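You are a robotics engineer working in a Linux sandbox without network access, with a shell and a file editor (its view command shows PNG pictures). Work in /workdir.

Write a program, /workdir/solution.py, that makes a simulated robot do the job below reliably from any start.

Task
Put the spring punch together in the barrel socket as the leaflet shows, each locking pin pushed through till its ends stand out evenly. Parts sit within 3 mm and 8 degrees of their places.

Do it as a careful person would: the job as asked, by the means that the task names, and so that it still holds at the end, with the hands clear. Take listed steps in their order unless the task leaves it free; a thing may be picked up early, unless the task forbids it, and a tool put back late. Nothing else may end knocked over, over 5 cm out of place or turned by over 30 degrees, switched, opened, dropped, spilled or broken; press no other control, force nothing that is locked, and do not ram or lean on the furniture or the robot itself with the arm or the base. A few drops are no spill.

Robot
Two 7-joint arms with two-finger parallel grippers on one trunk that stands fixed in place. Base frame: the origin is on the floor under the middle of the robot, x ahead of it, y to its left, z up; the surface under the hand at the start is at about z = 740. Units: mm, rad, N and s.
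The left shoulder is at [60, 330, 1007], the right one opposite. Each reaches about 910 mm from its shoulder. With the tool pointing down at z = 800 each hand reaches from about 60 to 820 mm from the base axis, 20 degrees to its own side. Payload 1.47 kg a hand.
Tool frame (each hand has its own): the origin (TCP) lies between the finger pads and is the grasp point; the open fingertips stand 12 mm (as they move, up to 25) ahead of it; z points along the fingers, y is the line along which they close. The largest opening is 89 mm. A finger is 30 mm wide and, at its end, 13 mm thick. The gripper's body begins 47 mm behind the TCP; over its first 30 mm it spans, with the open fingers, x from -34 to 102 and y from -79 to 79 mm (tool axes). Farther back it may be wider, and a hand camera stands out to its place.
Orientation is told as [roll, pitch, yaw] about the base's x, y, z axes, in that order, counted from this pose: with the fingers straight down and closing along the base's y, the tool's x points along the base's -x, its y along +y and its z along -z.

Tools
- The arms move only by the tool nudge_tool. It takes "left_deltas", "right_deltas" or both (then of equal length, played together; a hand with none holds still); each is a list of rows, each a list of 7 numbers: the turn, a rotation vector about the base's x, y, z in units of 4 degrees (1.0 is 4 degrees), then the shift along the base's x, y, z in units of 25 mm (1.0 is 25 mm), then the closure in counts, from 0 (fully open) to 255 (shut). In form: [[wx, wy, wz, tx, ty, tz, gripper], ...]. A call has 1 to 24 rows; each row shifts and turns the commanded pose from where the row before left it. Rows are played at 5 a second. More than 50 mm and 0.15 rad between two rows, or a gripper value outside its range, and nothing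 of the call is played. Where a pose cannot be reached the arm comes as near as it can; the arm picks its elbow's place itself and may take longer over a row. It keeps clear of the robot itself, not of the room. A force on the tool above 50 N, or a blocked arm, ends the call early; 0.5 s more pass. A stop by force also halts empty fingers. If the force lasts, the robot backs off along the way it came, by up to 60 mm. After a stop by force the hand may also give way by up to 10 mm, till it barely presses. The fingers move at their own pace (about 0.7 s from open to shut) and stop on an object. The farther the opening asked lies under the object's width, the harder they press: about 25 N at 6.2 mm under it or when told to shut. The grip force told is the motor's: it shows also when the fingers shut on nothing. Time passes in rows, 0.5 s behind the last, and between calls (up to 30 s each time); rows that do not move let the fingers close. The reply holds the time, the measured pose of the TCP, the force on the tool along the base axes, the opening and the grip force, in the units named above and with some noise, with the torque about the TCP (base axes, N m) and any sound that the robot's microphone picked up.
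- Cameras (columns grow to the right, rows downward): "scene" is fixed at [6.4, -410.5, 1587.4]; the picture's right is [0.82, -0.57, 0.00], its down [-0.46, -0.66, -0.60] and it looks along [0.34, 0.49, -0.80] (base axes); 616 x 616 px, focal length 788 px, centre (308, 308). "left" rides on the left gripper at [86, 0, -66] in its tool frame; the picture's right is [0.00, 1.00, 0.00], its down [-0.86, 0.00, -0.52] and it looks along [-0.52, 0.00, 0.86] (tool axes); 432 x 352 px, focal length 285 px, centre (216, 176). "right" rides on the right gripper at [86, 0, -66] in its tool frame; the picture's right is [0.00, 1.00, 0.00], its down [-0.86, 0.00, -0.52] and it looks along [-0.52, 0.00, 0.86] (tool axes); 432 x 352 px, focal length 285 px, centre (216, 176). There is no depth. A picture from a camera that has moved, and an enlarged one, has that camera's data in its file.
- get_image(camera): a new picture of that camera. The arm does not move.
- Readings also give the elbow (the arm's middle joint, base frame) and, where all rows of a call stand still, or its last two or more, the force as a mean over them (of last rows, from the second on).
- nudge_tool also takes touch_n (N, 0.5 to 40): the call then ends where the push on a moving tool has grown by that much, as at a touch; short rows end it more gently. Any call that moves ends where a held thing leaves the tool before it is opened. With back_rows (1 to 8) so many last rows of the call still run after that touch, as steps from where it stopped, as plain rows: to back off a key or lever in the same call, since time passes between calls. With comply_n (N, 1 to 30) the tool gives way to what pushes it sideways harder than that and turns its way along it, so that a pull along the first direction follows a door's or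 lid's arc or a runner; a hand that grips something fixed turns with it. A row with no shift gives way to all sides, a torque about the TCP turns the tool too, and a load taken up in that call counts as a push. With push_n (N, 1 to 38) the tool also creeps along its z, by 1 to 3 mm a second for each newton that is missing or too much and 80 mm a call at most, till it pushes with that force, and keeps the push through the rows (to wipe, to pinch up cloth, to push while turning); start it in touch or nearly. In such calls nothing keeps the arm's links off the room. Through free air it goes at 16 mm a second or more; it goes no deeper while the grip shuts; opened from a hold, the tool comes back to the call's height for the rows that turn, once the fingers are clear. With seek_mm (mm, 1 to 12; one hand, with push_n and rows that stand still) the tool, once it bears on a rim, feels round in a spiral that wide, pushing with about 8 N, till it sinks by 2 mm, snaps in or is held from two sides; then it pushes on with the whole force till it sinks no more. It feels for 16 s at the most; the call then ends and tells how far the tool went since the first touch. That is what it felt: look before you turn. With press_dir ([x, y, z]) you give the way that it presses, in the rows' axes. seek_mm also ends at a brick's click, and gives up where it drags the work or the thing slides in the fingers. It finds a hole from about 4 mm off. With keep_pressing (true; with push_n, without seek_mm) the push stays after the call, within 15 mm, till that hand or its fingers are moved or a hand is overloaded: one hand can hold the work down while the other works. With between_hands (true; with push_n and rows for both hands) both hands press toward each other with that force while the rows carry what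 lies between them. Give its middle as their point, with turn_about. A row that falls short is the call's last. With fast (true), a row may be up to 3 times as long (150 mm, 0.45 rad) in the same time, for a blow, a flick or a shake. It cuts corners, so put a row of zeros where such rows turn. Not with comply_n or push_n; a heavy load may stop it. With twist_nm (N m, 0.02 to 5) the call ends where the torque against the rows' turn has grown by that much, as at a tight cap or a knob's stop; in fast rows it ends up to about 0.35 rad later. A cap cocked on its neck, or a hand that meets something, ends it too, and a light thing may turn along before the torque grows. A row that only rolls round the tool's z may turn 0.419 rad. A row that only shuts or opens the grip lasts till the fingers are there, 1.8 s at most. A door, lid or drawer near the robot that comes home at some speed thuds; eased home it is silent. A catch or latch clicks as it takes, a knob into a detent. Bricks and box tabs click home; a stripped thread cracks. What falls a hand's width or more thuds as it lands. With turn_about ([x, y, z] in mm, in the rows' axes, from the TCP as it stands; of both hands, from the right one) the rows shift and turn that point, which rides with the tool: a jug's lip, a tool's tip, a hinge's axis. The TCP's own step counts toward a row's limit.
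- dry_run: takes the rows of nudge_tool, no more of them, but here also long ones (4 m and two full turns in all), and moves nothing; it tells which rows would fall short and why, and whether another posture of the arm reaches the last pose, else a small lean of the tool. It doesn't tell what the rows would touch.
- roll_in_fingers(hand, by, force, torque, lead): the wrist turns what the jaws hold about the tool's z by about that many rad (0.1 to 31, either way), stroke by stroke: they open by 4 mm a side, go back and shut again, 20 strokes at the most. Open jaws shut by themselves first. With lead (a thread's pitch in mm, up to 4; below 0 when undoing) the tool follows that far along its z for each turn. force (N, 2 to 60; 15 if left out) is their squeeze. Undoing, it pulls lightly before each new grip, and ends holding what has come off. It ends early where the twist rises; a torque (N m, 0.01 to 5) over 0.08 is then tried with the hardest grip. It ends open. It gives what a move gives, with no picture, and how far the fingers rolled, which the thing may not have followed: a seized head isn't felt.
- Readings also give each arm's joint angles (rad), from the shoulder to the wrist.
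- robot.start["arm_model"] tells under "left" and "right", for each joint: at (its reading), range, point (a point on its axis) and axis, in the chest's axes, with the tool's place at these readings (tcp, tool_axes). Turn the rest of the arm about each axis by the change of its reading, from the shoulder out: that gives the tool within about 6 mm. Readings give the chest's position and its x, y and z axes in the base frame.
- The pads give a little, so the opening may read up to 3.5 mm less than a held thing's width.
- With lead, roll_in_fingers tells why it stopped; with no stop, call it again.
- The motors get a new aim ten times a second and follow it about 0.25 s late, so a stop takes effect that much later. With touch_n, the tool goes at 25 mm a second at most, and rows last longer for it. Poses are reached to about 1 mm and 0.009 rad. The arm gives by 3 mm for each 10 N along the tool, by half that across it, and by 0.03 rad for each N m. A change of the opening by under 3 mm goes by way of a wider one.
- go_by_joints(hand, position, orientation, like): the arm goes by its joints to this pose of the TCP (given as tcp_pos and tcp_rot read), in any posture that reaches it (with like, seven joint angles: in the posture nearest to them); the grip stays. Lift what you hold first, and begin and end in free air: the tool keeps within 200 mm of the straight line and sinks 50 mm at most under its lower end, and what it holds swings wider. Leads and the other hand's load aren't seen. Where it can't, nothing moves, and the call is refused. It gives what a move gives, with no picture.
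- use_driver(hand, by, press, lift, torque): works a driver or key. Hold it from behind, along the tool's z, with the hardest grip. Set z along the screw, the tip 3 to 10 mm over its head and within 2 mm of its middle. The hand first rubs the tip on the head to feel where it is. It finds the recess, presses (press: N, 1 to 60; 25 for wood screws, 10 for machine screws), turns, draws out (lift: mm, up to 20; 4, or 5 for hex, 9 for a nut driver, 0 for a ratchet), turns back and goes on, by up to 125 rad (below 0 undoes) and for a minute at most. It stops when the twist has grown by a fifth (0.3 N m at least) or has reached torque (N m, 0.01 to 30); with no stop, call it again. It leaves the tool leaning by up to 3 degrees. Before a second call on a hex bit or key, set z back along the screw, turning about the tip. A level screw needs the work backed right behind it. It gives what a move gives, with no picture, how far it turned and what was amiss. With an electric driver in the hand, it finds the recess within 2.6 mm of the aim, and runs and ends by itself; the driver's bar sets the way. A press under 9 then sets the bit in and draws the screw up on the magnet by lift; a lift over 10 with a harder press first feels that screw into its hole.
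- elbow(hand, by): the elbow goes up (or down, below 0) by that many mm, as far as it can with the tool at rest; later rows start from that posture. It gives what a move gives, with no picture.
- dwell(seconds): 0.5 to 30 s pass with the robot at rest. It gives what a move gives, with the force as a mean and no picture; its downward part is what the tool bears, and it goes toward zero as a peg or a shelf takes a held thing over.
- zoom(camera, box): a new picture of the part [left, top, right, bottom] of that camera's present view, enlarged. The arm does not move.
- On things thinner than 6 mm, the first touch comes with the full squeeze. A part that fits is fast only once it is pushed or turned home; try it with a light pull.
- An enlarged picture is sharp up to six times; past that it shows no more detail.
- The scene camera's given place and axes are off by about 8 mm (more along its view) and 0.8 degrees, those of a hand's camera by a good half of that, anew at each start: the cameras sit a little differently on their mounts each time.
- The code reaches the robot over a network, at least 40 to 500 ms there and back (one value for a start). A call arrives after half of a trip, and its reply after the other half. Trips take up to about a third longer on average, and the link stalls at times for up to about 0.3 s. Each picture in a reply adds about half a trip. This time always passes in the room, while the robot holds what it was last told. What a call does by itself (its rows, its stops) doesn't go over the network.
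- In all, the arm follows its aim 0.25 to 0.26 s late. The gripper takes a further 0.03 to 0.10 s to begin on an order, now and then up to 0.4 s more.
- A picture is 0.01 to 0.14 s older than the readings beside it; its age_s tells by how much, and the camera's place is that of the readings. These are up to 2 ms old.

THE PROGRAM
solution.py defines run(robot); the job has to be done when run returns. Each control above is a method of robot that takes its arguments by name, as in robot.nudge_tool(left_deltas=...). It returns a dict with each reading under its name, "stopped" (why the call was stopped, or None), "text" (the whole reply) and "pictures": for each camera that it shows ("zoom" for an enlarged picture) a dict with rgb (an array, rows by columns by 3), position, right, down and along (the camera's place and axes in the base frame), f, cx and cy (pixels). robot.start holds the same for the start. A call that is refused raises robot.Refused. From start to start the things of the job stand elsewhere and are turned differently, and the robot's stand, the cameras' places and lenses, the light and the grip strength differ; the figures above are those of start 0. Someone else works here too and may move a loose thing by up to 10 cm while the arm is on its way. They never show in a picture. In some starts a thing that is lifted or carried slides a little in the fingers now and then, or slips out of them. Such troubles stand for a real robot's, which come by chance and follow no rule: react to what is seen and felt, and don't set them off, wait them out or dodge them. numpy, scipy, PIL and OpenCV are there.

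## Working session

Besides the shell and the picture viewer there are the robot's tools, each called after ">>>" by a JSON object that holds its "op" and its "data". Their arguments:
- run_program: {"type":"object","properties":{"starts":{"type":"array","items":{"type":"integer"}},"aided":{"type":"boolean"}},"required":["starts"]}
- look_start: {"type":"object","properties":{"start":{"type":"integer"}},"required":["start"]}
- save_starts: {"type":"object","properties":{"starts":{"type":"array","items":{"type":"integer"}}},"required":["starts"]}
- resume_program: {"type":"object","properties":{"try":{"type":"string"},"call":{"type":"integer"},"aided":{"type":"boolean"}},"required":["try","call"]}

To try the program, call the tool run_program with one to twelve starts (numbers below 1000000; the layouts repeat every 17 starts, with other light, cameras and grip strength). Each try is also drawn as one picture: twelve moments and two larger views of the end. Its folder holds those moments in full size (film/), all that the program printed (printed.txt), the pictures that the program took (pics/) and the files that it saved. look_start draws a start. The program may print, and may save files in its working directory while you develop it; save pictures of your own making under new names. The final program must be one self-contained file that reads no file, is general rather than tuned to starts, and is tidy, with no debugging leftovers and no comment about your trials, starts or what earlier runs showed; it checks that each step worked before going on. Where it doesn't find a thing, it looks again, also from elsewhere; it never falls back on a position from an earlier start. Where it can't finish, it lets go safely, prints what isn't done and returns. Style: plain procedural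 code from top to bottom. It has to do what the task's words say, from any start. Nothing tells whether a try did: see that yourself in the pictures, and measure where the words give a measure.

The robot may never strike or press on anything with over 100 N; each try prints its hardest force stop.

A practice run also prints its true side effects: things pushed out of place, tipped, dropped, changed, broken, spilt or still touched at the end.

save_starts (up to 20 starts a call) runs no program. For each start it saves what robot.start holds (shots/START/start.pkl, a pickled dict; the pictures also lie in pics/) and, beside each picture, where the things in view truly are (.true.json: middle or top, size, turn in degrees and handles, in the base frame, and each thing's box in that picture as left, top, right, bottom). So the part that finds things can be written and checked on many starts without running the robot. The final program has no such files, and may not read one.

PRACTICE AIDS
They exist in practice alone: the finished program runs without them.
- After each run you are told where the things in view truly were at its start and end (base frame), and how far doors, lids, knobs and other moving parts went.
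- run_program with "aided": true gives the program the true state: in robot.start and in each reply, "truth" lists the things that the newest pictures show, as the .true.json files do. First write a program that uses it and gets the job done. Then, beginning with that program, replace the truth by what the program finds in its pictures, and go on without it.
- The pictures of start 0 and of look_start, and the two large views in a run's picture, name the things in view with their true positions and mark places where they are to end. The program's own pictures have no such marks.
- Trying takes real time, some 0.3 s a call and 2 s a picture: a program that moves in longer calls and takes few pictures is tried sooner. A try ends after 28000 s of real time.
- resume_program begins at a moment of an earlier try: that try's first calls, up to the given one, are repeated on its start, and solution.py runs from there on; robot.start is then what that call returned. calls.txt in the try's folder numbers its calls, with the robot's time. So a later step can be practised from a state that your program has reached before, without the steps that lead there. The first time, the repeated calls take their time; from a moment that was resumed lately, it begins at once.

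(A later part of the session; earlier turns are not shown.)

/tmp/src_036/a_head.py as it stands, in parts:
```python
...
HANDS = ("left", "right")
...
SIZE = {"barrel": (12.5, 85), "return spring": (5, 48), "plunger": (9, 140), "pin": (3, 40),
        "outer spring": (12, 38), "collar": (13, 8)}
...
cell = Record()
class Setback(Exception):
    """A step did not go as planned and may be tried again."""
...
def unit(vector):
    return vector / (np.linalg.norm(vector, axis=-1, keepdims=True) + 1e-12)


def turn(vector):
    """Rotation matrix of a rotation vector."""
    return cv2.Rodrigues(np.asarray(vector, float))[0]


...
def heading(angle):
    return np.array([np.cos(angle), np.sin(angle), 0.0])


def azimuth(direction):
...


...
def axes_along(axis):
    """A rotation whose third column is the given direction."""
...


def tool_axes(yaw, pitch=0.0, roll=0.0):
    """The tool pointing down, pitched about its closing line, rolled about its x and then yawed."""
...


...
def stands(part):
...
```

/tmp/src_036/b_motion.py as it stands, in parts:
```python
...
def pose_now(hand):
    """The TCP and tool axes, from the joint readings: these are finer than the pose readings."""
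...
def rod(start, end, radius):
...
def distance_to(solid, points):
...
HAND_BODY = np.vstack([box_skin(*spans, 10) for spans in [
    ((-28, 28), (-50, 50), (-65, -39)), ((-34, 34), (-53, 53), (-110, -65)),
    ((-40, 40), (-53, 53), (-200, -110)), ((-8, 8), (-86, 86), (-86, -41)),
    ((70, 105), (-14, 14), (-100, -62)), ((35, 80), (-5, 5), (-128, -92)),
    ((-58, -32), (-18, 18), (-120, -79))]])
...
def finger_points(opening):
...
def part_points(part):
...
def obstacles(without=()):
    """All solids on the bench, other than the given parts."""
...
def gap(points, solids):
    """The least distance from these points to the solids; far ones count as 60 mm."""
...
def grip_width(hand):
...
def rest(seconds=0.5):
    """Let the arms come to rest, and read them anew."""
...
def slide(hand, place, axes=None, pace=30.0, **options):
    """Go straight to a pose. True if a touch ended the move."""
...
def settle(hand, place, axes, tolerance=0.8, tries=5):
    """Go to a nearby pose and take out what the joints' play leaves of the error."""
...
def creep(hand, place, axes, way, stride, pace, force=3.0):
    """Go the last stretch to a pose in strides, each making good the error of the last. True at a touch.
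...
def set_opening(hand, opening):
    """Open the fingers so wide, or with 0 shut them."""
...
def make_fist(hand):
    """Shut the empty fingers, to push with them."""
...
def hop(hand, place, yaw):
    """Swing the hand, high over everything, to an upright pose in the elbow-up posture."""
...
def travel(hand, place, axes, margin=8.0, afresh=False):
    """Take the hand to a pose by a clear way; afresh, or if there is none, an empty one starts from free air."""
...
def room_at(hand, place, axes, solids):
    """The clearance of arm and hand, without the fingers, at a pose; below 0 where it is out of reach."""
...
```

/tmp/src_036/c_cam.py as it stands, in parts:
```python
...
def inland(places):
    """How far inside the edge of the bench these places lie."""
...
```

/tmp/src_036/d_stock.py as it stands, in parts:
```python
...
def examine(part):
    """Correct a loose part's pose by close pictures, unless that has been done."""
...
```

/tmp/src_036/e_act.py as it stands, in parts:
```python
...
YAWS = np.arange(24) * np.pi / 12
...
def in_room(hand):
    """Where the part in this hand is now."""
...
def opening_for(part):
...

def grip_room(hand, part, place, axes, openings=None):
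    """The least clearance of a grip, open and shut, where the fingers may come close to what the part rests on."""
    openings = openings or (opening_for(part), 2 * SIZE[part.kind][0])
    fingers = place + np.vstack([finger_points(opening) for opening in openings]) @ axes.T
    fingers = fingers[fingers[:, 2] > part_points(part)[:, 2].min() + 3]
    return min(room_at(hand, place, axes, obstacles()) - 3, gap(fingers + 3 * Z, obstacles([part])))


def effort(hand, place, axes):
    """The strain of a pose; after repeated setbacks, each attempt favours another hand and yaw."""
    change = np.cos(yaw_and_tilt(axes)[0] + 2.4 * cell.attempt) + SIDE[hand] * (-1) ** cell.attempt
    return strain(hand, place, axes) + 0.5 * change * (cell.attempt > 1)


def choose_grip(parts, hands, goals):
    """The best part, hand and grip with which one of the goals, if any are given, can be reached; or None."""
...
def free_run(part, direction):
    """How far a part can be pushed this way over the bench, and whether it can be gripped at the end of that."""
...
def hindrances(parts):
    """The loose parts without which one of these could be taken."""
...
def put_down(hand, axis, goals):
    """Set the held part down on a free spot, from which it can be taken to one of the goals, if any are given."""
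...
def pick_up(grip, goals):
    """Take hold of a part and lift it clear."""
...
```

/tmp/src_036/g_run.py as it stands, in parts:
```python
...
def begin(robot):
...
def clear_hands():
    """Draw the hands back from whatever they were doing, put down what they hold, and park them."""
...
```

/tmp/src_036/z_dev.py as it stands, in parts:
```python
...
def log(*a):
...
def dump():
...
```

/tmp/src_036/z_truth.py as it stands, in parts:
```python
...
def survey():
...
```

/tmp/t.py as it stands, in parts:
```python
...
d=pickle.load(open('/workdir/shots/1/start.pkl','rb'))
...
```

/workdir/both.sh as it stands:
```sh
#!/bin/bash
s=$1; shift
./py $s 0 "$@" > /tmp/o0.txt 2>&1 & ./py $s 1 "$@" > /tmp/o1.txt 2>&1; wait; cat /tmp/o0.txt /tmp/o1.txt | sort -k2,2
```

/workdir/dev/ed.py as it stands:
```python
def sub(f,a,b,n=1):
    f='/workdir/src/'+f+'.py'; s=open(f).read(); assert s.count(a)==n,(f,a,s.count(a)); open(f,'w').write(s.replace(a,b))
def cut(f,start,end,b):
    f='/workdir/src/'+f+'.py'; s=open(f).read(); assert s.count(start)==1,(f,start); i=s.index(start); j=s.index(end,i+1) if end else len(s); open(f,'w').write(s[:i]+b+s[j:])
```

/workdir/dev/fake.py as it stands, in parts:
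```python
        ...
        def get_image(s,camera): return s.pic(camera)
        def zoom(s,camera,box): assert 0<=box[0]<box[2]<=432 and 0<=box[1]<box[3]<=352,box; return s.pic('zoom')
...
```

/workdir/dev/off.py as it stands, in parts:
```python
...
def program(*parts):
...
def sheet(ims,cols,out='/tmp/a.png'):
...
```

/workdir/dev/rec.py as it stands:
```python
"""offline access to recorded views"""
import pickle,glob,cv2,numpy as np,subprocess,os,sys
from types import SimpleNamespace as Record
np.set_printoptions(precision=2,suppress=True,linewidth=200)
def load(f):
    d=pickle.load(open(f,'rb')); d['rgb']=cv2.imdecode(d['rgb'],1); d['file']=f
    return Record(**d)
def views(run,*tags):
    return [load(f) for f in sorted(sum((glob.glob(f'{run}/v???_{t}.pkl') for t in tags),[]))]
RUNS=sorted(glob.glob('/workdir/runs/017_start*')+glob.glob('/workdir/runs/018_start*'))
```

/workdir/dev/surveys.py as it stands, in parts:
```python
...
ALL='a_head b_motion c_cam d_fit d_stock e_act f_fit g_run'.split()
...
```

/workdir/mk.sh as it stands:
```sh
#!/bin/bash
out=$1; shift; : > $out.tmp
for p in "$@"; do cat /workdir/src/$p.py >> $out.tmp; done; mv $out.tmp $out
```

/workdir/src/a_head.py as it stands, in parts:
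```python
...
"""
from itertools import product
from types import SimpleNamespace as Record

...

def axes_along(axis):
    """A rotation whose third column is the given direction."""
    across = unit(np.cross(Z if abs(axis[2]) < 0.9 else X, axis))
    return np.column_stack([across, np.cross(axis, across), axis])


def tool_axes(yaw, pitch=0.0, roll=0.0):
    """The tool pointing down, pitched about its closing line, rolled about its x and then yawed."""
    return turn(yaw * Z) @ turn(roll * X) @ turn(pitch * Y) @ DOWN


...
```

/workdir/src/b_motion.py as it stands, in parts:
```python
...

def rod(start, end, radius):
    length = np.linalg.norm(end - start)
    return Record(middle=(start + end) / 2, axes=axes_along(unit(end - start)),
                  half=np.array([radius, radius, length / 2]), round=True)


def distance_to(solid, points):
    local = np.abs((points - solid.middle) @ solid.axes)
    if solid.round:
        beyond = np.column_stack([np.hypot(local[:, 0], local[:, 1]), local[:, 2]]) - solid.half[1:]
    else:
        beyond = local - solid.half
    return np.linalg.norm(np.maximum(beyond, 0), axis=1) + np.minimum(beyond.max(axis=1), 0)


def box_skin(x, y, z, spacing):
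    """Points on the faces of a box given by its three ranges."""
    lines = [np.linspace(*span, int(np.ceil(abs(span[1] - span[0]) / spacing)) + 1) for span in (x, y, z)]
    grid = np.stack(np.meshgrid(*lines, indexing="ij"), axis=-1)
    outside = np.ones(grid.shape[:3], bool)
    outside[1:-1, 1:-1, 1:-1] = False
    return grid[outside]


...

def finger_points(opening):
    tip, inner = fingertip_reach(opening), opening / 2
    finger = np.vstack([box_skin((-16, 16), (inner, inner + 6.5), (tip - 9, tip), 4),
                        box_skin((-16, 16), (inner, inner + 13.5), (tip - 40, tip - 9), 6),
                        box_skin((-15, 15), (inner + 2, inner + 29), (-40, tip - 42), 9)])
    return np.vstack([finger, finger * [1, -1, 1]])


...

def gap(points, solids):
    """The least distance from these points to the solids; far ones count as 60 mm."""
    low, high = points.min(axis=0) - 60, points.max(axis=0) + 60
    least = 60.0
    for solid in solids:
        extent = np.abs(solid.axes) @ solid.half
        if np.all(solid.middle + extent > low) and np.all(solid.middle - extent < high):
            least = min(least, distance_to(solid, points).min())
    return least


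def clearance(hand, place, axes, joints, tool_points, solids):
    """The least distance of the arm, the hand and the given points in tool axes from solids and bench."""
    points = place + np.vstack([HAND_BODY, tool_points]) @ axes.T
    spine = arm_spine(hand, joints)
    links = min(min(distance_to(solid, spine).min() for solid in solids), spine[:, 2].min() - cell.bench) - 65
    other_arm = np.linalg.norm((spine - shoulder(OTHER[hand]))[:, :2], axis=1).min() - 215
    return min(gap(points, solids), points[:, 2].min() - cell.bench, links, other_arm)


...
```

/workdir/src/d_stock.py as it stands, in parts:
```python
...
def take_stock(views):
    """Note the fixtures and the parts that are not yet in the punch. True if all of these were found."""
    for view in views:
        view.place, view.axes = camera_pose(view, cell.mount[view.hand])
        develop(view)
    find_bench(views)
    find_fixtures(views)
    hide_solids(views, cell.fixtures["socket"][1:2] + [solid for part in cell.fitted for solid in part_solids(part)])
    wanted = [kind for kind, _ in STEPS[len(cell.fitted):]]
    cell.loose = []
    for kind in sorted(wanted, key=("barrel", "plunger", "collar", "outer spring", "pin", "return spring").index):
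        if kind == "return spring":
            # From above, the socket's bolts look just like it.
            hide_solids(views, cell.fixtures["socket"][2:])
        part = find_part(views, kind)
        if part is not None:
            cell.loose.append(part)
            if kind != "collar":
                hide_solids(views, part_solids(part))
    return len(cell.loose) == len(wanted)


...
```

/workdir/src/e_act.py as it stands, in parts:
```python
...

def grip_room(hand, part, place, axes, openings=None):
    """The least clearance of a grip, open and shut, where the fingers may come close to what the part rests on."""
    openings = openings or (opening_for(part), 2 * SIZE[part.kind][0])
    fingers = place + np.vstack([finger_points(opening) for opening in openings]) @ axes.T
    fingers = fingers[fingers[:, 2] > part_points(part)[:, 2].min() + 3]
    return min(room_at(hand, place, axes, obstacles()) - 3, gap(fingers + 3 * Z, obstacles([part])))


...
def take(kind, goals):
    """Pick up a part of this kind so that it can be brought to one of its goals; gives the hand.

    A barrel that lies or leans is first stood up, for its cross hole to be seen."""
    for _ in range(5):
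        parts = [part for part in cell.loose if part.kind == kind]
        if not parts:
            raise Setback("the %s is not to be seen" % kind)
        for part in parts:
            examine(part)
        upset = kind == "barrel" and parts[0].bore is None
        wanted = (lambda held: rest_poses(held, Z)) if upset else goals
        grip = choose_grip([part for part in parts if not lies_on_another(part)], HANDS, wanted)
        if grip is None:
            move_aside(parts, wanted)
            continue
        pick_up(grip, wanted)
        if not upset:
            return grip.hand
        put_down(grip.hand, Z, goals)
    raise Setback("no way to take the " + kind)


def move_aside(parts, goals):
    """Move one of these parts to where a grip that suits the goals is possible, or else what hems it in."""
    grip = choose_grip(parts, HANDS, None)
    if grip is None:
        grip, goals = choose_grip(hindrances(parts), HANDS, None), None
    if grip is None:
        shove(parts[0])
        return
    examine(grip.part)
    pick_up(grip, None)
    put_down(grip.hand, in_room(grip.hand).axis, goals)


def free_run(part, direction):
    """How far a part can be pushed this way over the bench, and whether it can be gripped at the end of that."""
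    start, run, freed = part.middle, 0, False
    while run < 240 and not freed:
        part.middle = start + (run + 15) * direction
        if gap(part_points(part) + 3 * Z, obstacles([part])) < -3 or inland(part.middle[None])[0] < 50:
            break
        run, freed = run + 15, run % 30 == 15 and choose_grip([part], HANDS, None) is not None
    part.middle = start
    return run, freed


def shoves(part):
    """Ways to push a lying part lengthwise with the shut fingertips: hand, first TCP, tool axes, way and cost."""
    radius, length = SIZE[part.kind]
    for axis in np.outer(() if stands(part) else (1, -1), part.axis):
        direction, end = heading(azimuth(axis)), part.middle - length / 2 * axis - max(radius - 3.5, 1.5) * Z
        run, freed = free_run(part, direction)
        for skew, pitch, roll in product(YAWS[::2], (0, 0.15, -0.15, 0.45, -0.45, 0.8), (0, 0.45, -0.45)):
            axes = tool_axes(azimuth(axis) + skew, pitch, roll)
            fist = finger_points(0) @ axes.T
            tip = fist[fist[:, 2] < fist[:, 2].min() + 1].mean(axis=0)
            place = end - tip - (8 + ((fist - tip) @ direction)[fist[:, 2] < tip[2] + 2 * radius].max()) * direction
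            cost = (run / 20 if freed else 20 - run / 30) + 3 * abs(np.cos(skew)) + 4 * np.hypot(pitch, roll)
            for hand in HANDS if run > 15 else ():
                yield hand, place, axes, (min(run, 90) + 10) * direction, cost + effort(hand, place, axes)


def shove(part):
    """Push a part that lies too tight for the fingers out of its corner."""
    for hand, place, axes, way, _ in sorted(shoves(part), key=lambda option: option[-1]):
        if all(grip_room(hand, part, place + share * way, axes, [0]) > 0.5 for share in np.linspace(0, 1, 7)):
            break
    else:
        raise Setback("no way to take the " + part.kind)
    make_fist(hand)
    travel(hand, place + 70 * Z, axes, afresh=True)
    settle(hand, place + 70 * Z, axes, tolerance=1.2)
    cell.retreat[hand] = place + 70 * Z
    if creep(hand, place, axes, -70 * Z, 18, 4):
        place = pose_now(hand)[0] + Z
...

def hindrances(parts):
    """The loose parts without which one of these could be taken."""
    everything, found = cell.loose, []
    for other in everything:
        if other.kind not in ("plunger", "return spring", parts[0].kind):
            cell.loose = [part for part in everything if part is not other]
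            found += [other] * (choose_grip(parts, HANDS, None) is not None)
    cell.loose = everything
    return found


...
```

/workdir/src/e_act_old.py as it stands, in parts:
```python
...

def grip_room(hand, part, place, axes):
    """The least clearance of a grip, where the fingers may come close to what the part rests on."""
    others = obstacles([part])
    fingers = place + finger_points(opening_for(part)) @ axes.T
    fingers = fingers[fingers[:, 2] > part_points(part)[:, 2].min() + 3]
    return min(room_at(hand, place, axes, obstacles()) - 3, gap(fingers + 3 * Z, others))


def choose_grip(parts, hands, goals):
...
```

```bash
cd /workdir && cat > src/x_exp.py <<'E'


def run(robot):
    import pickle
    np.set_printoptions(precision=2, suppress=True, linewidth=200)
    begin(robot)
    clear_hands()
    hop("left", np.array([430., 200, 1085]), 1.57)
    hop("right", np.array([430., -260, 1085]), -1.57)
    slide("left", np.array([430., 150, 1040]), tool_axes(1.57))
    slide("right", np.array([430., -150, 1060]), tool_axes(-1.57, -0.6))
    n = 0
    for yaw, pitch in ((1.57, -0.6), (1.57, -1.0)):
        slide("right", np.array([430., -100, 1060]), tool_axes(np.pi / 2, pitch)) if 0 else None
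    for opening in (89, 24, 0):
        set_opening("left", opening)
        rest()
        out = {}
        p = robot.zoom(camera="scene", box=[100, 0, 400, 300])["pictures"]["zoom"]
        out["scene"] = p
        out["right"] = robot.get_image(camera="right")["pictures"]["right"]
        out["pose"] = pose_now("left")
        out["w"] = grip_width("left")
        pickle.dump(out, open("g%d.pkl" % opening, "wb"))
E
./py - <<'E'
from off import *
g=program(*'a_head b_motion c_cam'.split())
for yaw in (1.57,-1.57):
  for p in (0,-.6,-1.0,.6,1.0):
    A=g['tool_axes'](yaw,p); print(yaw,p,'z',A[:,2].round(2),'cam at',(A@g['CAMERA_PLACE']).round(),'looks',(A@g['CAMERA_AXES'][2]).round(2))
E
```

```text
1.57 0 z [ 0.  0. -1.] cam at [ -0. -86.  66.] looks [ 0.    0.52 -0.86]
1.57 -0.6 z [ 0.    0.56 -0.83] cam at [  -0. -108.    6.] looks [ 0.    0.91 -0.41]
1.57 -1.0 z [ 0.    0.84 -0.54] cam at [  -0. -102.  -37.] looks [ 0.    1.   -0.03]
1.57 0.6 z [-0.   -0.56 -0.83] cam at [ -0. -34. 103.] looks [-0.   -0.06 -1.  ]
1.57 1.0 z [-0.   -0.84 -0.54] cam at [  0.   9. 108.] looks [-0.   -0.44 -0.9 ]
-1.57 0 z [ 0.  0. -1.] cam at [-0. 86. 66.] looks [ 0.   -0.52 -0.86]
-1.57 -0.6 z [ 0.   -0.56 -0.83] cam at [ -0. 108.   6.] looks [ 0.   -0.91 -0.41]
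-1.57 -1.0 z [ 0.   -0.84 -0.54] cam at [ -0. 102. -37.] looks [ 0.   -1.   -0.03]
-1.57 0.6 z [-0.    0.56 -0.83] cam at [ -0.  34. 103.] looks [-0.    0.06 -1.  ]
-1.57 1.0 z [-0.    0.84 -0.54] cam at [  0.  -9. 108.] looks [-0.    0.44 -0.9 ]
```

```bash
cd /workdir && cat > src/x_exp.py <<'E'


def run(robot):
    import pickle
    begin(robot)
    clear_hands()
    hop("left", np.array([430., 200, 1085]), 1.57)
    slide("left", np.array([430., 120, 990]), tool_axes(1.57))
    hop("right", np.array([430., -260, 1085]), 1.57)
    slide("right", np.array([430., -130, 1085]), tool_axes(1.57, -1.0))
    for yaw in (1.57, 3.14):
        slide("left", np.array([430., 120, 990]), tool_axes(yaw))
        for opening in (89, 24, 0):
            set_opening("left", opening)
            rest()
            out = {"pic": robot.zoom(camera="right", box=[108, 60, 324, 236])["pictures"]["zoom"],
                   "pose": pose_now("left"), "w": grip_width("left")}
            pickle.dump(out, open("g%d_%d.pkl" % (yaw, opening), "wb"))
E
./mk.sh solution.py a_head b_motion c_cam d_fit d_stock e_act f_fit g_run x_exp
```

```text
(no output)
```

>>> {"op": "run_program", "data": {"starts": [0], "aided": true}}

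```text
start 0: the program ran to its end; ended at 48 s after 28 calls; force stops 0; side effects: none; picture: runs/037_start0/film.png
truly, at the start (base frame, mm): drilled barrel middle [449.0, 73.0, 782.0], turned -78.0 degrees; return spring middle [374.0, 162.0, 768.0], turned -88.0 degrees; pointed plunger middle [375.0, 104.0, 816.0], turned -88.0 degrees; locking pin middle [241.0, -180.0, 743.0], turned -90.0 degrees; outer spring middle [423.0, -129.0, 759.0], turned 65.0 degrees; brass collar middle [254.0, 58.0, 744.0], turned -128.0 degrees; locking pin middle [238.0, -117.0, 743.0], turned 158.0 degrees; pin rest middle [327.0, -160.0, 752.0], turned -90.0 degrees; plunger stand middle [374.0, 164.0, 765.0], turned -88.0 degrees; leaflet middle [653.0, -10.0, 873.0], turned -99.0 degrees; scrap tray middle [442.0, -550.0, 754.0], turned -90.0 degrees
truly, at the end (base frame, mm): drilled barrel middle [449.0, 73.0, 782.0], turned -78.0 degrees; return spring middle [374.0, 162.0, 768.0], turned -88.0 degrees; pointed plunger middle [375.0, 104.0, 816.0], turned -88.0 degrees; locking pin middle [241.0, -180.0, 743.0], turned -90.0 degrees; brass collar middle [254.0, 58.0, 744.0], turned -128.0 degrees; locking pin middle [238.0, -117.0, 743.0], turned 158.0 degrees; plunger stand middle [374.0, 164.0, 765.0], turned -88.0 degrees; leaflet middle [653.0, -10.0, 873.0], turned -99.0 degrees
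```

```bash
cd /workdir && cp dev/solution_035.py solution.py && ./py - <<'E'
from off import *
g=program(*'a_head b_motion c_cam'.split()); ims=[]
for f in ['g1_89','g1_24','g1_0','g3_89','g3_24','g3_0']:
    d=pickle.load(open(f'runs/037_start0/{f}.pkl','rb')); p=d['pic']
    v=Record(place=np.array(p['position']),axes=np.array([p['right'],p['down'],p['along']]),focal=p['f'],centre=np.array([p['cx'],p['cy']]))
    im=cv2.resize(((p['rgb']/255.)**.6*255).astype(np.uint8),None,fx=1.4,fy=1.4,interpolation=cv2.INTER_CUBIC)
    tcp,A=d['pose']
    boxes=[((-28, 28), (-50, 50), (-65, -39)), ((-34, 34), (-53, 53), (-110, -65)),((-40, 40), (-53, 53), (-200, -110)), ((-8, 8), (-86, 86), (-86, -41)),((70, 105), (-14, 14), (-100, -62)), ((35, 80), (-5, 5), (-128, -92)),((-58, -32), (-18, 18), (-120, -79))]
    for b in boxes:
        P=np.array([[x,y,z] for x in b[0] for y in b[1] for z in b[2]],float)
        cv2.polylines(im,[cv2.convexHull((g['project'](v,tcp+P@A.T)*1.4).astype(np.int32))],True,(255,0,0),1)
    for q in g['project'](v,tcp+g['finger_points'](d['w'])@A.T)*1.4: cv2.circle(im,(int(q[0]),int(q[1])),0,(0,255,0),-1)
    ims.append(im)
sheet(ims,3,'pics/t.png')
E
```

```text
(no output)
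```

View /workdir/pics/t.png

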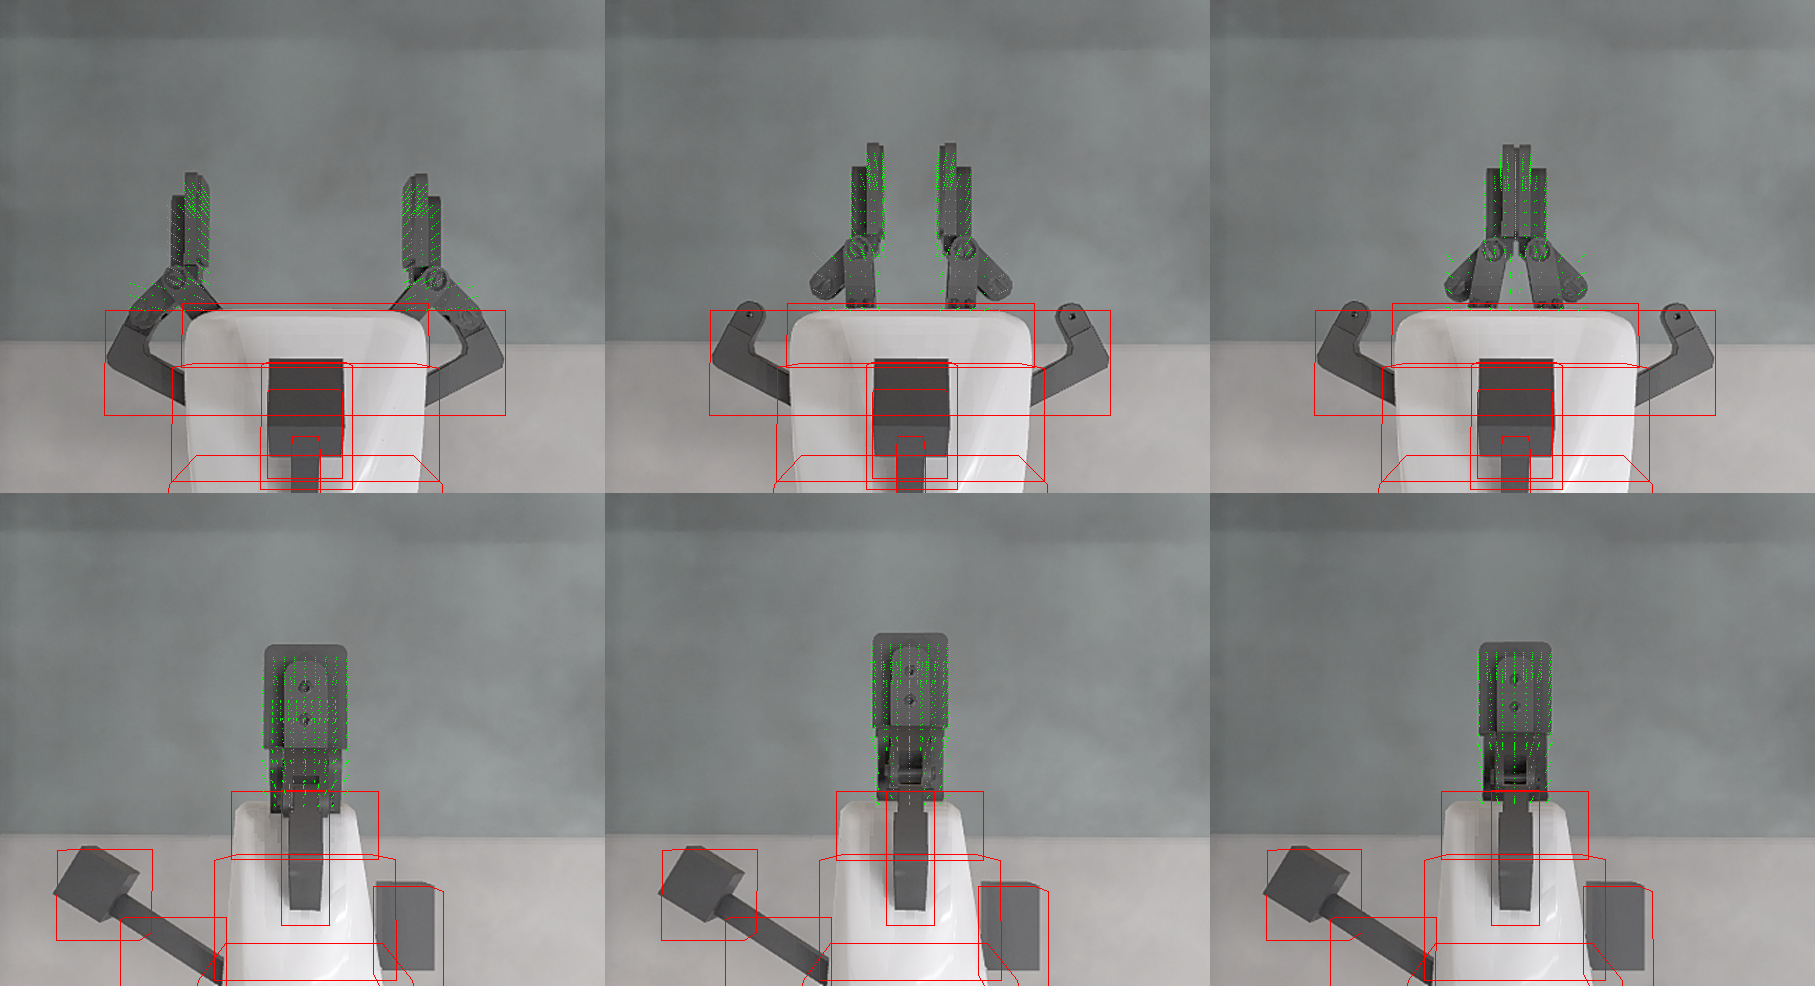

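```bash
cd /workdir && ./py - <<'E'
from ed import *
sub('a_head','from itertools import product\n','from functools import lru_cache\nfrom itertools import product\n')
sub('b_motion','def finger_points(opening):','@lru_cache\ndef finger_points(opening):')
sub('e_act','''    return min(room_at(hand, place, axes, obstacles()) - 3, gap(fingers + 3 * Z, obstacles([part])))''',
'''    room = gap(fingers + 3 * Z, obstacles([part]))
    return room if room < 0 else min(room, room_at(hand, place, axes, obstacles()) - 3)''')
E
cat > dev/mcset.py <<'E'
"""random cramped poses of pins and return springs in recorded cells"""
from surveys import *
half=int(sys.argv[1]); rng=np.random.default_rng(half); out=[]
g=program(*ALL); cell=g['cell']; Z=g['Z']
def load_cell(f):
    vars(cell).update(pickle.load(open(f,'rb'))); cell.attempt=1; cell.failed_grips=[]; cell.held=dict.fromkeys(g['HANDS'])
    cell.inland=np.maximum(0,np.arange(g['PLAN_SIZE'][0])+cell.corner[0]-(cell.socket[0]-125))[:,None]*np.ones(g['PLAN_SIZE'][1])
    cell.reading={h+'_joint angles':g['posture_for'](h,g['parking_place'](h),g['tool_axes'](g['SIDE'][h]*1.6)) for h in g['HANDS']}
if __name__=='__main__':
  for run in sorted(glob.glob('/workdir/runs/03[46]*'))[half::2]:
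    steps=re.findall(r'\[(\d+) t\d+ v\d+\] == do_step (return spring|pin)  cpu',open(run+'/log.txt').read())
    for n,kind in steps:
        f=f'{run}/cell_{int(n):03d}.pkl'; load_cell(f); r,L=g['SIZE'][kind]
        own=[p for p in cell.loose if p.kind==kind]
        if not own: continue
        others=[p for p in cell.loose if p is not own[0]]; tried=0; got=0
        while got<(2 if kind!='pin' else 1) and tried<25:
            a=own[0].middle+(cell.socket-own[0].middle)*rng.uniform(0,1); m=np.array([*(a[:2]+rng.normal(0,45,2)),740+r]); ax=g['heading'](rng.uniform(0,np.pi))
            p=g['new_part'](kind,m,ax); cell.loose=others+[p]; S=g['obstacles']([p])
            gp=lambda: g['gap'](g['part_points'](p),S)
            if gp()<0 or g['inland'](m[None])[0]<30: continue
            tried+=1
            if rng.random()<.6:   # roll
                w=np.cross(Z,ax)*rng.choice([-1,1])
                for _ in range(int(rng.exponential(40))):
                    p.middle=p.middle+w
                    if gp()<0: p.middle=p.middle-w; break
                if gp()<1.5 and rng.random()<.6:  # comes to lie along the wall
                    s=min(S,key=lambda s:g['distance_to'](s,g['part_points'](p)).min())
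                    if not s.round:
                        c=[s.axes[:,0],np.cross(Z,s.axes[:,0])]; ax2=max(c,key=lambda c:abs(c@ax)); old=p.middle,p.axis; p.axis=ax2
                        for _ in range(20):
                            p.middle=p.middle+.7*w
                            if gp()<0: p.middle=p.middle-.7*w; break
                        if gp()<0: p.middle,p.axis=old
            if g['inland'](p.middle[None])[0]<10: continue
            ok=g['choose_grip']([p],g['HANDS'],None) is not None
            out.append(dict(cell=f,part=p,others=others,ok=ok)); got+=not ok
    print('r',run[-3:],len(out),sum(not o['ok'] for o in out),flush=True)
  pickle.dump(out,open('/workdir/dev/mc%d.pkl'%half,'wb'))
E
time T=570 ./both.sh dev/mcset.py
```

```text
r 238 14 4
r 239 19 4
r 240 30 6
r 241 27 6
r 242 39 10
r 243 50 10
r 244 64 14
r 245 64 14
r 247 68 16
r 249 80 16
r 250 108 20
r 253 108 20
r 270 122 23
r 271 152 23
r 272 149 27
r 273 178 27
r 275 172 31
r 277 203 28
r 279 200 35
r 280 207 30
r 281 247 39
r 282 222 34
r 283 288 42
r 285 227 36
real	3m30.654s
user	6m16.705s
sys	0m0.358s
```

```bash
cd /workdir && cat > dev/mc.py <<'E'
"""can the planner free the cramped parts of mcset? (pushes are taken as pure shifts)"""
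from mcset import *
S=[o for h in (0,1) for o in pickle.load(open('/workdir/dev/mc%d.pkl'%h,'rb')) if not o['ok']]
for spec in '036_start282:1046:pin 036_start277:582:return_spring 036_start277:673:return_spring 036_start285:355:return_spring 034_start253:411:return_spring 034_start249:501:return_spring 034_start247:495:return_spring'.split():
    run,n,kind=spec.split(':'); f=f'/workdir/runs/{run}/cell_{int(n):03d}.pkl'; d=pickle.load(open(f,'rb')); p=next(p for p in d['loose'] if p.kind==kind.replace('_',' '))
    S.append(dict(cell=f,part=p,others=[q for q in d['loose'] if q is not p]))
only=[int(a) for a in sys.argv[2:]] or range(len(S))
for i in list(only)[half::2]:
    s=S[i]; load_cell(s['cell']); p=Record(**vars(s['part'])); cell.loose=s['others']+[p]; t0=time.time(); o=''; res='FAIL'
    near=min((g['gap'](g['part_points'](p),v),k) for k,v in [*cell.fixtures.items()]+[(q.kind,g['part_solids'](q)) for q in s['others']])
    for k in range(5):
        if g['choose_grip']([p],g['HANDS'],None) is not None: res='ok'; break
        h=g['hindrances']([p]); gr=g['choose_grip'](h,g['HANDS'],None)
        if gr is not None: cell.loose=[q for q in cell.loose if q is not gr.part]; o+=' moved '+gr.part.kind; continue
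        r=g['choose_shove'](p) if 'choose_shove' in g else next(((hand,place,axes,way) for hand,place,axes,way,_ in sorted(g['shoves'](p),key=lambda o:o[-1]) if all(g['grip_room'](hand,p,place+sh*way,axes,[0])>.5 for sh in np.linspace(0,1,7))),None)
        if r is None: break
        way=r[3]; L=np.linalg.norm(way); p.middle=p.middle+way*(L-9)/L; o+=' push %.0f@%.0f lean %.2f'%(L-9,np.degrees(np.arccos(abs(way@p.axis)/L*.99999)),np.arccos(-r[2][2,2]))
    print('%-4s %03d %s %s near %s %.1f:%s  %.0fs'%(res,i,s['cell'].split('/')[-2][-3:],p.kind[:3],near[1],near[0],o,time.time()-t0),flush=True)
E
time T=575 ./both.sh dev/mc.py > /tmp/mc_base.txt; cat /tmp/mc_base.txt; cut -c1-4 /tmp/mc_base.txt | sort | uniq -c
```

```text
ok   001 238 ret near stand 0.5: push 61@0 lean 0.47  10s
ok   004 240 ret near socket 0.6: push 31@0 lean 0.15  10s
ok   005 240 ret near stand 0.7: push 31@0 lean 0.47  17s
ok   013 244 pin near leaflet 22.7: push 61@0 lean 0.00  22s
ok   014 247 ret near socket 9.9: push 61@0 lean 0.47  18s
ok   021 270 ret near socket 1.7: push 31@0 lean 0.89  19s
ok   024 272 ret near rest 0.3: push 31@0 lean 0.15  10s
ok   025 272 pin near outer spring 7.9: moved outer spring  4s
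ok   026 272 pin near socket 0.1: push 31@0 lean 0.47  8s
ok   030 275 pin near rest 0.2: push 31@0 lean 0.15  3s
ok   031 279 ret near socket 0.8: push 31@0 lean 0.15  12s
ok   034 279 pin near leaflet 11.0: push 91@0 lean 0.47  16s
ok   037 281 pin near rest 0.1: push 31@0 lean 0.15  6s
ok   038 281 pin near rest 0.2: push 31@0 lean 0.15  2s
ok   041 283 pin near socket 3.6: push 31@0 lean 0.47  8s
ok   042 239 ret near outer spring 0.0: moved outer spring  6s
ok   043 239 ret near outer spring 0.0: moved outer spring  10s
ok   045 239 pin near socket 8.2: push 31@0 lean 0.63  8s
ok   051 243 pin near rest 51.8: push 91@0 lean 0.63  8s
ok   055 245 pin near leaflet 0.1: push 31@0 lean 0.47  11s
ok   065 273 ret near stand 14.7: push 31@0 lean 0.47  11s
ok   075 282 pin near socket 0.0: push 31@0 lean 0.89  12s
ok   077 285 ret near socket 0.2: push 31@0 lean 0.15  10s
ok   083 249 ret near stand 6.9:  1s
FAIL 000 238 ret near socket 0.2:  12s
FAIL 002 238 pin near socket 0.1:  7s
FAIL 003 238 pin near socket 0.4:  10s
FAIL 006 242 ret near stand 4.3:  18s
FAIL 007 242 ret near leaflet 0.3:  11s
FAIL 008 242 pin near socket 14.9:  50s
FAIL 009 242 pin near socket 0.3:  20s
FAIL 010 244 ret near stand 0.4:  14s
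FAIL 011 244 ret near stand 1.4:  14s
FAIL 012 244 pin near pin 10.7: push 61@0 lean 0.00 push 91@0 lean 0.15 push 91@0 lean 0.45 push 91@0 lean 0.15 push 91@0 lean 0.45  259s
FAIL 015 247 ret near socket 0.2:  12s
FAIL 016 250 ret near leaflet 10.8:  17s
FAIL 017 250 ret near leaflet 0.6:  24s
FAIL 018 250 pin near stand 11.7:  10s
FAIL 019 250 pin near socket 10.2:  4s
FAIL 020 270 ret near stand 0.4:  18s
FAIL 022 270 pin near leaflet 0.3:  19s
FAIL 023 272 ret near stand 8.3: push 61@0 lean 0.47  31s
FAIL 027 275 ret near socket 0.2:  8s
FAIL 028 275 ret near socket 0.5:  17s
FAIL 029 275 pin near stand 0.1:  4s
FAIL 032 279 ret near socket 0.3:  18s
FAIL 033 279 pin near leaflet 0.2:  15s
FAIL 035 281 ret near stand 0.4:  12s
FAIL 036 281 ret near socket 2.4:  12s
FAIL 039 283 ret near stand 8.2:  18s
FAIL 040 283 ret near stand 0.3:  15s
FAIL 044 239 pin near leaflet 0.1:  11s
FAIL 047 241 ret near stand 0.3:  10s
FAIL 049 243 ret near socket 0.3:  20s
FAIL 053 245 ret near socket 0.1:  18s
FAIL 057 249 ret near socket 7.7:  23s
FAIL 059 253 ret near stand 0.3:  20s
FAIL 061 253 pin near socket 0.5:  4s
FAIL 063 271 ret near stand 9.7:  15s
FAIL 067 273 pin near socket 0.8:  14s
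FAIL 069 277 ret near stand 0.1:  19s
FAIL 071 280 ret near socket 0.2:  20s
FAIL 073 282 ret near stand 0.4:  16s
FAIL 079 277 ret near stand 0.7:  15s
FAIL 081 285 ret near stand 1.0:  11s
     41 FAIL
     24 ok  
real	9m35.055s
user	18m36.293s
sys	0m0.451s
```

```bash
cd /workdir && ./py - <<'E'
from ed import *
cut('e_act','def free_run(part, direction):','def hindrances(parts):','''def free_run(part, direction):
    """How far a part can be pushed this way over the bench, and whether it can be gripped at the end of that."""
    start, run, freed = part.middle, 0, False
    while run < 225 and not freed:
        part.middle = start + (run + 15) * direction
        if gap(part_points(part) + 3 * Z, obstacles([part])) < -3 or inland(part.middle[None])[0] < 50:
            break
        run += 15
        freed = run in (30, 60, 90, 150, 225) and choose_grip([part], HANDS, None) is not None
    part.middle = start
    return run, freed


def fist_poses(part, bearing):
    """Poses, each with a cost, from which the shut fingertips would meet a lying part on a push at this bearing."""
    radius, frame = SIZE[part.kind][0], turn(bearing * Z)
    body = (part_points(part) - part.middle) @ frame
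    for skew, pitch, roll in product(YAWS[::2], (0, 0.2, -0.2, 0.45, -0.45, 0.8, 1.1), (0, 0.5, -0.5)):
        fist = finger_points(0) @ tool_axes(skew, pitch, roll).T
        level = -max(radius - 3.5, 1.5) - fist[:, 2].min()
        tips, front = fist[fist[:, 2] + level < radius / 2, 1], fist[fist[:, 2] + level < radius + 2, 0].max()
        for share in (0, 0.25, 0.5, 0.75, 1):
            aside = share * (body[:, 1].max() - 3 - tips.min()) + (1 - share) * (body[:, 1].min() + 3 - tips.max())
            met = body[(body[:, 1] > aside + tips.min() - 4) & (body[:, 1] < aside + tips.max() + 4)]
            yield (part.middle + frame @ [met[:, 0].min() - 7 - front, aside, level],
                   tool_axes(bearing + skew, pitch, roll),
                   2 * abs(np.cos(skew)) + 3 * np.hypot(pitch, roll) + 5 * abs(share - 0.5))


def choose_shove(part):
    """The best way to push a lying part toward free room: hand, first TCP, tool axes and way; or None."""
    options, solids = [], obstacles([part])
    for skew in () if stands(part) else YAWS[::2]:
        bearing = azimuth(part.axis) + skew
        run, freed = free_run(part, heading(bearing))
        worth = (run / 20 if freed else 25 - run / 30) + 2 * abs(np.sin(skew))
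        options += [(worth + cost + 8 * (1 - stroke / min(run, 90)), place, axes, (stroke + 8) * heading(bearing))
                    for place, axes, cost in (fist_poses(part, bearing) if run > 15 else ())
                    for stroke in {min(run, most) for most in (15, 30, 90)}]
    for _, place, axes, way in sorted(options, key=lambda option: option[0]):
        stations = [place + share * way for share in (0, 1, 0.5, 0.25, 0.75)]
        if all(gap(station + points @ axes.T, solids) > room
               for points, room in ((finger_points(0), 0.5), (HAND_BODY, 3.5)) for station in stations):
            for hand in sorted(HANDS, key=lambda hand: effort(hand, place, axes)):
                if all(room_at(hand, station, axes, obstacles()) > 3.5 for station in [place + 70 * Z, *stations]):
                    return hand, place, axes, way
    return None


def shove(hand, place, axes, way):
    """Push a part that lies too tight for the fingers out of its corner, and see where it has gone."""
    make_fist(hand)
    travel(hand, place + 70 * Z, axes, afresh=True)
    settle(hand, place + 70 * Z, axes, tolerance=1.2)
    cell.retreat[hand] = place + 70 * Z
    if creep(hand, place, axes, -70 * Z, 18, 4):
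        place = pose_now(hand)[0] + Z
    creep(hand, place + way, axes, way, 20, 3, force=8)
    slide(hand, cell.aim[hand][0] - 5 * unit(way), pace=5)
    slide(hand, cell.aim[hand][0] + 70 * Z, pace=10)
    survey()


''')
sub('e_act','''    if grip is None:
        shove(parts[0])
        return
    examine(grip.part)
    pick_up(grip, None)
    put_down(grip.hand, in_room(grip.hand).axis, goals)
''','''    if grip is not None:
        examine(grip.part)
        pick_up(grip, None)
        put_down(grip.hand, in_room(grip.hand).axis, goals)
        return
    push = choose_shove(parts[0])
    if push is None:
        raise Setback("no way to take the " + parts[0].kind)
    shove(*push)
''')
E
cat > /tmp/prof.py <<'E'
import cProfile,sys
sys.argv=['mc.py','0','0']
cProfile.run(open('/workdir/dev/mc.py').read(),'/tmp/p.out')
import pstats; pstats.Stats('/tmp/p.out').sort_stats('cumtime').print_stats(22)
E
./py /tmp/prof.py | cut -c1-150
```

```text
FAIL 000 238 ret near socket 0.2: push 29@0 lean 0.50  109s
Mon Dec 21 23:43:20 2026    /tmp/p.out

         33469972 function calls (33453092 primitive calls) in 109.960 seconds

   Ordered by: cumulative time
   List reduced from 2463 to 22 due to restriction <22>

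   ncalls  tottime  percall  cumtime  percall filename:lineno(function)
    424/1    0.006    0.000  109.976  109.976 {built-in method builtins.exec}
        2    0.887    0.443   93.680   46.840 /workdir/src/e_act.py:224(choose_shove)
    37308   10.000    0.000   77.157    0.002 /workdir/src/b_motion.py:151(gap)
28530/28524    0.047    0.000   56.370    0.002 {built-in method builtins.all}
    56473    0.864    0.000   56.310    0.001 /workdir/src/e_act.py:236(<genexpr>)
   366210   20.553    0.000   54.597    0.000 /workdir/src/b_motion.py:73(distance_to)
       29    0.073    0.003   49.331    1.701 /workdir/src/e_act.py:106(choose_grip)
     6576    0.855    0.000   45.229    0.007 /workdir/src/e_act.py:91(grip_room)
       24    0.003    0.000   34.493    1.437 /workdir/src/e_act.py:195(free_run)
  2689451   34.098    0.000   34.098    0.000 {method 'reduce' of 'numpy.ufunc' objects}
   447870    0.536    0.000   19.829    0.000 {method 'max' of 'numpy.ndarray' objects}
    53548    0.704    0.000   14.802    0.000 /workdir/src/b_motion.py:115(part_solids)
    61521    0.645    0.000   14.098    0.000 /workdir/src/b_motion.py:67(rod)
     7972    0.224    0.000   12.907    0.002 /workdir/src/b_motion.py:144(obstacles)
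        2    0.001    0.000   11.860    5.930 /workdir/src/e_act.py:258(hindrances)
     1341    0.020    0.000   11.804    0.009 /workdir/src/b_motion.py:373(room_at)
    61521    0.511    0.000   11.606    0.000 /workdir/src/a_head.py:97(axes_along)
     1340    0.103    0.000    8.116    0.006 /workdir/src/b_motion.py:162(clearance)
```

```bash
cd /workdir && ./py - <<'E'
from ed import *
cut('b_motion','def distance_to(solid, points):','def box_skin','''def distance_to(solid, points):
    local = np.abs(solid.axes.T @ points.T - (solid.middle @ solid.axes)[:, None])
    if solid.round:
        local = np.array([np.sqrt(local[0] ** 2 + local[1] ** 2), local[2]])
    beyond = local - solid.half[-len(local):, None]
    return np.sqrt(np.sum(np.maximum(beyond, 0) ** 2, axis=0)) + np.minimum(beyond.max(axis=0), 0)


''')
cut('b_motion','def gap(points, solids):','def clearance','''def gap(points, solids):
    """The least distance from these points to the solids; far ones count as 60 mm."""
    low, high = np.array([(line.min(), line.max()) for line in points.T]).T
    least = 60.0
    for solid in solids:
        apart = np.abs(solid.middle - (low + high) / 2) - np.abs(solid.axes) @ solid.half - (high - low) / 2
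        if apart.max() < max(least, 0):
            least = min(least, distance_to(solid, points).min())
    return least


''')
E
./py /tmp/prof.py | cut -c1-150 | head -24
```

```text
FAIL 000 238 ret near socket 0.2: push 29@0 lean 0.50  58s
Mon Dec 21 23:44:36 2026    /tmp/p.out

         25657472 function calls (25640595 primitive calls) in 59.117 seconds

   Ordered by: cumulative time
   List reduced from 2463 to 22 due to restriction <22>

   ncalls  tottime  percall  cumtime  percall filename:lineno(function)
    424/1    0.006    0.000   59.134   59.134 {built-in method builtins.exec}
        2    0.719    0.359   47.778   23.889 /workdir/src/e_act.py:224(choose_shove)
       29    0.065    0.002   33.503    1.155 /workdir/src/e_act.py:106(choose_grip)
     6576    0.839    0.000   29.458    0.004 /workdir/src/e_act.py:91(grip_room)
    37307   12.284    0.000   27.498    0.001 /workdir/src/b_motion.py:150(gap)
       24    0.003    0.000   23.351    0.973 /workdir/src/e_act.py:195(free_run)
28529/28523    0.033    0.000   21.689    0.001 {built-in method builtins.all}
    56473    0.673    0.000   21.628    0.000 /workdir/src/e_act.py:236(<genexpr>)
    53541    0.670    0.000   14.649    0.000 /workdir/src/b_motion.py:114(part_solids)
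    61513    0.630    0.000   13.979    0.000 /workdir/src/b_motion.py:67(rod)
     7971    0.205    0.000   12.791    0.002 /workdir/src/b_motion.py:143(obstacles)
    61513    0.505    0.000   11.520    0.000 /workdir/src/a_head.py:97(axes_along)
   183280    7.936    0.000   11.162    0.000 /workdir/src/b_motion.py:73(distance_to)
        2    0.001    0.000    8.165    4.082 /workdir/src/e_act.py:258(hindrances)
```

```bash
cd /workdir && ./py - <<'E'
from ed import *
cut('e_act','def grip_room(','def effort','''def finger_room(part, place, axes, others):
    """The least clearance of a grip's fingers, open and shut; they may come close to what the part rests on."""
    fingers = np.vstack([finger_points(opening_for(part)), finger_points(2 * SIZE[part.kind][0])]) @ axes.T + place
    lowest = part.middle[2] - (SIZE[part.kind][1] / 2 * abs(part.axis[2])
                               + SIZE[part.kind][0] * np.hypot(*part.axis[:2]))
    return gap(fingers[fingers[:, 2] > lowest + 3] + 3 * Z, others)


''')
E
sed -n '/^def choose_grip/,/^def choose_goal/p' src/e_act.py
```

```text
def choose_grip(parts, hands, goals):
    """The best part, hand and grip with which one of the goals, if any are given, can be reached; or None."""
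    options = [(cost + effort(hand, place, axes), part, way, hand, place, axes)
               for part in parts for way, place, axes, cost in grips(part, goals is not None) for hand in hands]
    best, least = None, np.inf
    for cost, part, way, hand, place, axes in sorted(options, key=lambda option: option[0]):
        if cost >= least:
            break
        room = grip_room(hand, part, place, axes)
        cost += max(0, 9 - room) ** 2 / 6
        if room < 0.5 or cost >= least or room_at(hand, place + 70 * Z, axes, obstacles()) < 3:
            continue
        if goals is None or choose_goal(hand, goals(in_tool(way, place, axes)), [part]) is not None:
            best, least = Record(part=part, way=way, hand=hand, place=place, axes=axes), cost
    return best


def choose_goal(hand, goals, without=(), routed=False):
```

```bash
cd /workdir && grep -n "axes_along" src/[a-g]_*.py | grep -v _old; ./py - <<'E'
from ed import *
cut('e_act','def finger_room(','def effort','''def grip_room(hand, part, place, axes):
    """The least clearance of a grip, open and shut, where the fingers may come close to what the part rests on."""
    fingers = place + np.vstack([finger_points(opening_for(part)), finger_points(2 * SIZE[part.kind][0])]) @ axes.T
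    room = gap(fingers[fingers[:, 2] > part_points(part)[:, 2].min() + 3] + 3 * Z, obstacles([part]))
    return room if room < 0 else min(room, room_at(hand, place, axes, obstacles()) - 3)


''')
cut('a_head','def axes_along(axis):','def tool_axes','''def axes_along(line):
    """A rotation whose third column lies along this line, one way or the other."""
    return turn(np.pi * unit(unit(line) + np.copysign(1, line[2]) * Z))


''')
cut('b_motion','def rod(start, end, radius):','def distance_to','''def rod(start, end, radius):
    return Record(middle=(start + end) / 2, axes=axes_along(end - start),
                  half=np.array([radius, radius, np.linalg.norm(end - start) / 2]), round=True)


''')
E
./py /tmp/prof.py | cut -c1-150 | head -20; (T=3000 ./both.sh dev/mc.py > /tmp/mc_1.txt &) ; sleep 420; cat /tmp/o0.txt /tmp/o1.txt
```

```text
src/a_head.py:97:def axes_along(axis):
src/b_motion.py:69:    return Record(middle=(start + end) / 2, axes=axes_along(unit(end - start)),
FAIL 000 238 ret near socket 0.2: push 29@0 lean 0.50  48s
Mon Dec 21 23:46:10 2026    /tmp/p.out

         14955838 function calls (14938961 primitive calls) in 49.348 seconds

   Ordered by: cumulative time
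   List reduced from 2461 to 22 due to restriction <22>

   ncalls  tottime  percall  cumtime  percall filename:lineno(function)
    424/1    0.005    0.000   49.362   49.362 {built-in method builtins.exec}
        2    0.708    0.354   41.713   20.856 /workdir/src/e_act.py:222(choose_shove)
    37308   12.334    0.000   27.751    0.001 /workdir/src/b_motion.py:149(gap)
       29    0.054    0.002   23.575    0.813 /workdir/src/e_act.py:104(choose_grip)
28530/28524    0.034    0.000   22.080    0.001 {built-in method builtins.all}
    56473    0.666    0.000   22.033    0.000 /workdir/src/e_act.py:234(<genexpr>)
     6576    0.796    0.000   19.460    0.003 /workdir/src/e_act.py:91(grip_room)
       24    0.003    0.000   17.020    0.709 /workdir/src/e_act.py:193(free_run)
   183305    8.008    0.000   11.198    0.000 /workdir/src/b_motion.py:72(distance_to)
     1341    0.016    0.000    6.699    0.005 /workdir/src/b_motion.py:371(room_at)
  1858523    5.734    0.000    5.734    0.000 {method 'reduce' of 'numpy.ufunc' objects}
FAIL 000 238 ret near socket 0.2: push 29@0 lean 0.50  47s
ok   002 238 pin near socket 0.4: push 29@30 lean 0.50  9s
ok   004 240 ret near socket 0.6: push 29@0 lean 0.00  8s
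ok   006 242 ret near stand 4.3: push 29@0 lean 0.50  8s
ok   008 242 pin near socket 14.9: push 29@0 lean 0.54 push 89@0 lean 0.50 push 59@0 lean 0.00  83s
ok   010 244 ret near stand 0.5: push 29@0 lean 0.50  13s
ok   012 244 pin near pin 10.7: push 29@30 lean 0.20  45s
ok   014 247 ret near socket 10.2: push 59@0 lean 0.80  14s
ok   016 250 ret near leaflet 10.7: push 29@60 lean 0.00  18s
FAIL 018 250 pin near stand 11.6:  24s
ok   020 270 ret near stand 0.4: push 29@0 lean 0.50 push 29@60 lean 0.00  19s
FAIL 022 270 pin near leaflet 0.4:  27s
ok   024 272 ret near rest 0.3: push 29@0 lean 0.45  11s
ok   026 272 pin near socket 0.1: push 29@0 lean 0.00  4s
ok   028 275 ret near socket 0.5: push 59@0 lean 0.00  11s
ok   030 275 pin near rest 0.2: push 29@0 lean 0.00  4s
ok   032 279 ret near socket 0.3: push 29@0 lean 0.00  9s
ok   034 279 pin near leaflet 10.9: push 89@0 lean 0.66  28s
ok   036 281 ret near socket 2.6: push 14@90 lean 0.80  31s
ok   038 281 pin near rest 0.2: push 29@0 lean 0.00  4s
ok   001 238 ret near stand 0.5: push 59@0 lean 0.00  10s
FAIL 003 238 pin near socket 0.4: push 29@0 lean 0.50 push 29@0 lean 0.50 push 29@0 lean 0.50 push 29@0 lean 0.50 push 29@0 lean 0.50  103s
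ok   005 240 ret near stand 0.8: push 29@0 lean 0.50  10s
ok   007 242 ret near leaflet 0.3: push 29@30 lean 0.00  17s
ok   009 242 pin near socket 0.3: push 29@30 lean 0.00  8s
ok   011 244 ret near stand 1.5: push 59@0 lean 0.00 push 29@0 lean 0.20  19s
ok   013 244 pin near leaflet 22.6: push 59@0 lean 0.00  34s
ok   015 247 ret near socket 0.5: push 59@30 lean 0.80  17s
ok   017 250 ret near leaflet 0.7: push 89@0 lean 0.00 push 89@0 lean 0.00 push 59@0 lean 0.00  67s
ok   019 250 pin near socket 10.3: push 59@30 lean 0.00  6s
ok   021 270 ret near socket 1.7: push 29@0 lean 0.00  8s
ok   023 272 ret near stand 8.3: push 29@30 lean 0.00  11s
ok   025 272 pin near outer spring 8.0: moved outer spring  2s
ok   027 275 ret near socket 0.3: push 29@90 lean 0.80  7s
ok   029 275 pin near stand 0.2: push 59@30 lean 0.00  7s
ok   031 279 ret near socket 0.8: push 29@0 lean 0.00  10s
ok   033 279 pin near leaflet 0.2: push 59@0 lean 0.00  22s
ok   035 281 ret near stand 0.4: push 89@0 lean 0.00  12s
ok   037 281 pin near rest 0.1: push 29@0 lean 0.00  6s
ok   039 283 ret near stand 8.3: push 29@0 lean 0.50  14s
ok   041 283 pin near socket 3.6: push 29@0 lean 0.00  8s
ok   043 239 ret near outer spring 0.0: moved outer spring  8s
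ok   045 239 pin near socket 8.2: push 29@30 lean 0.00  11s
```

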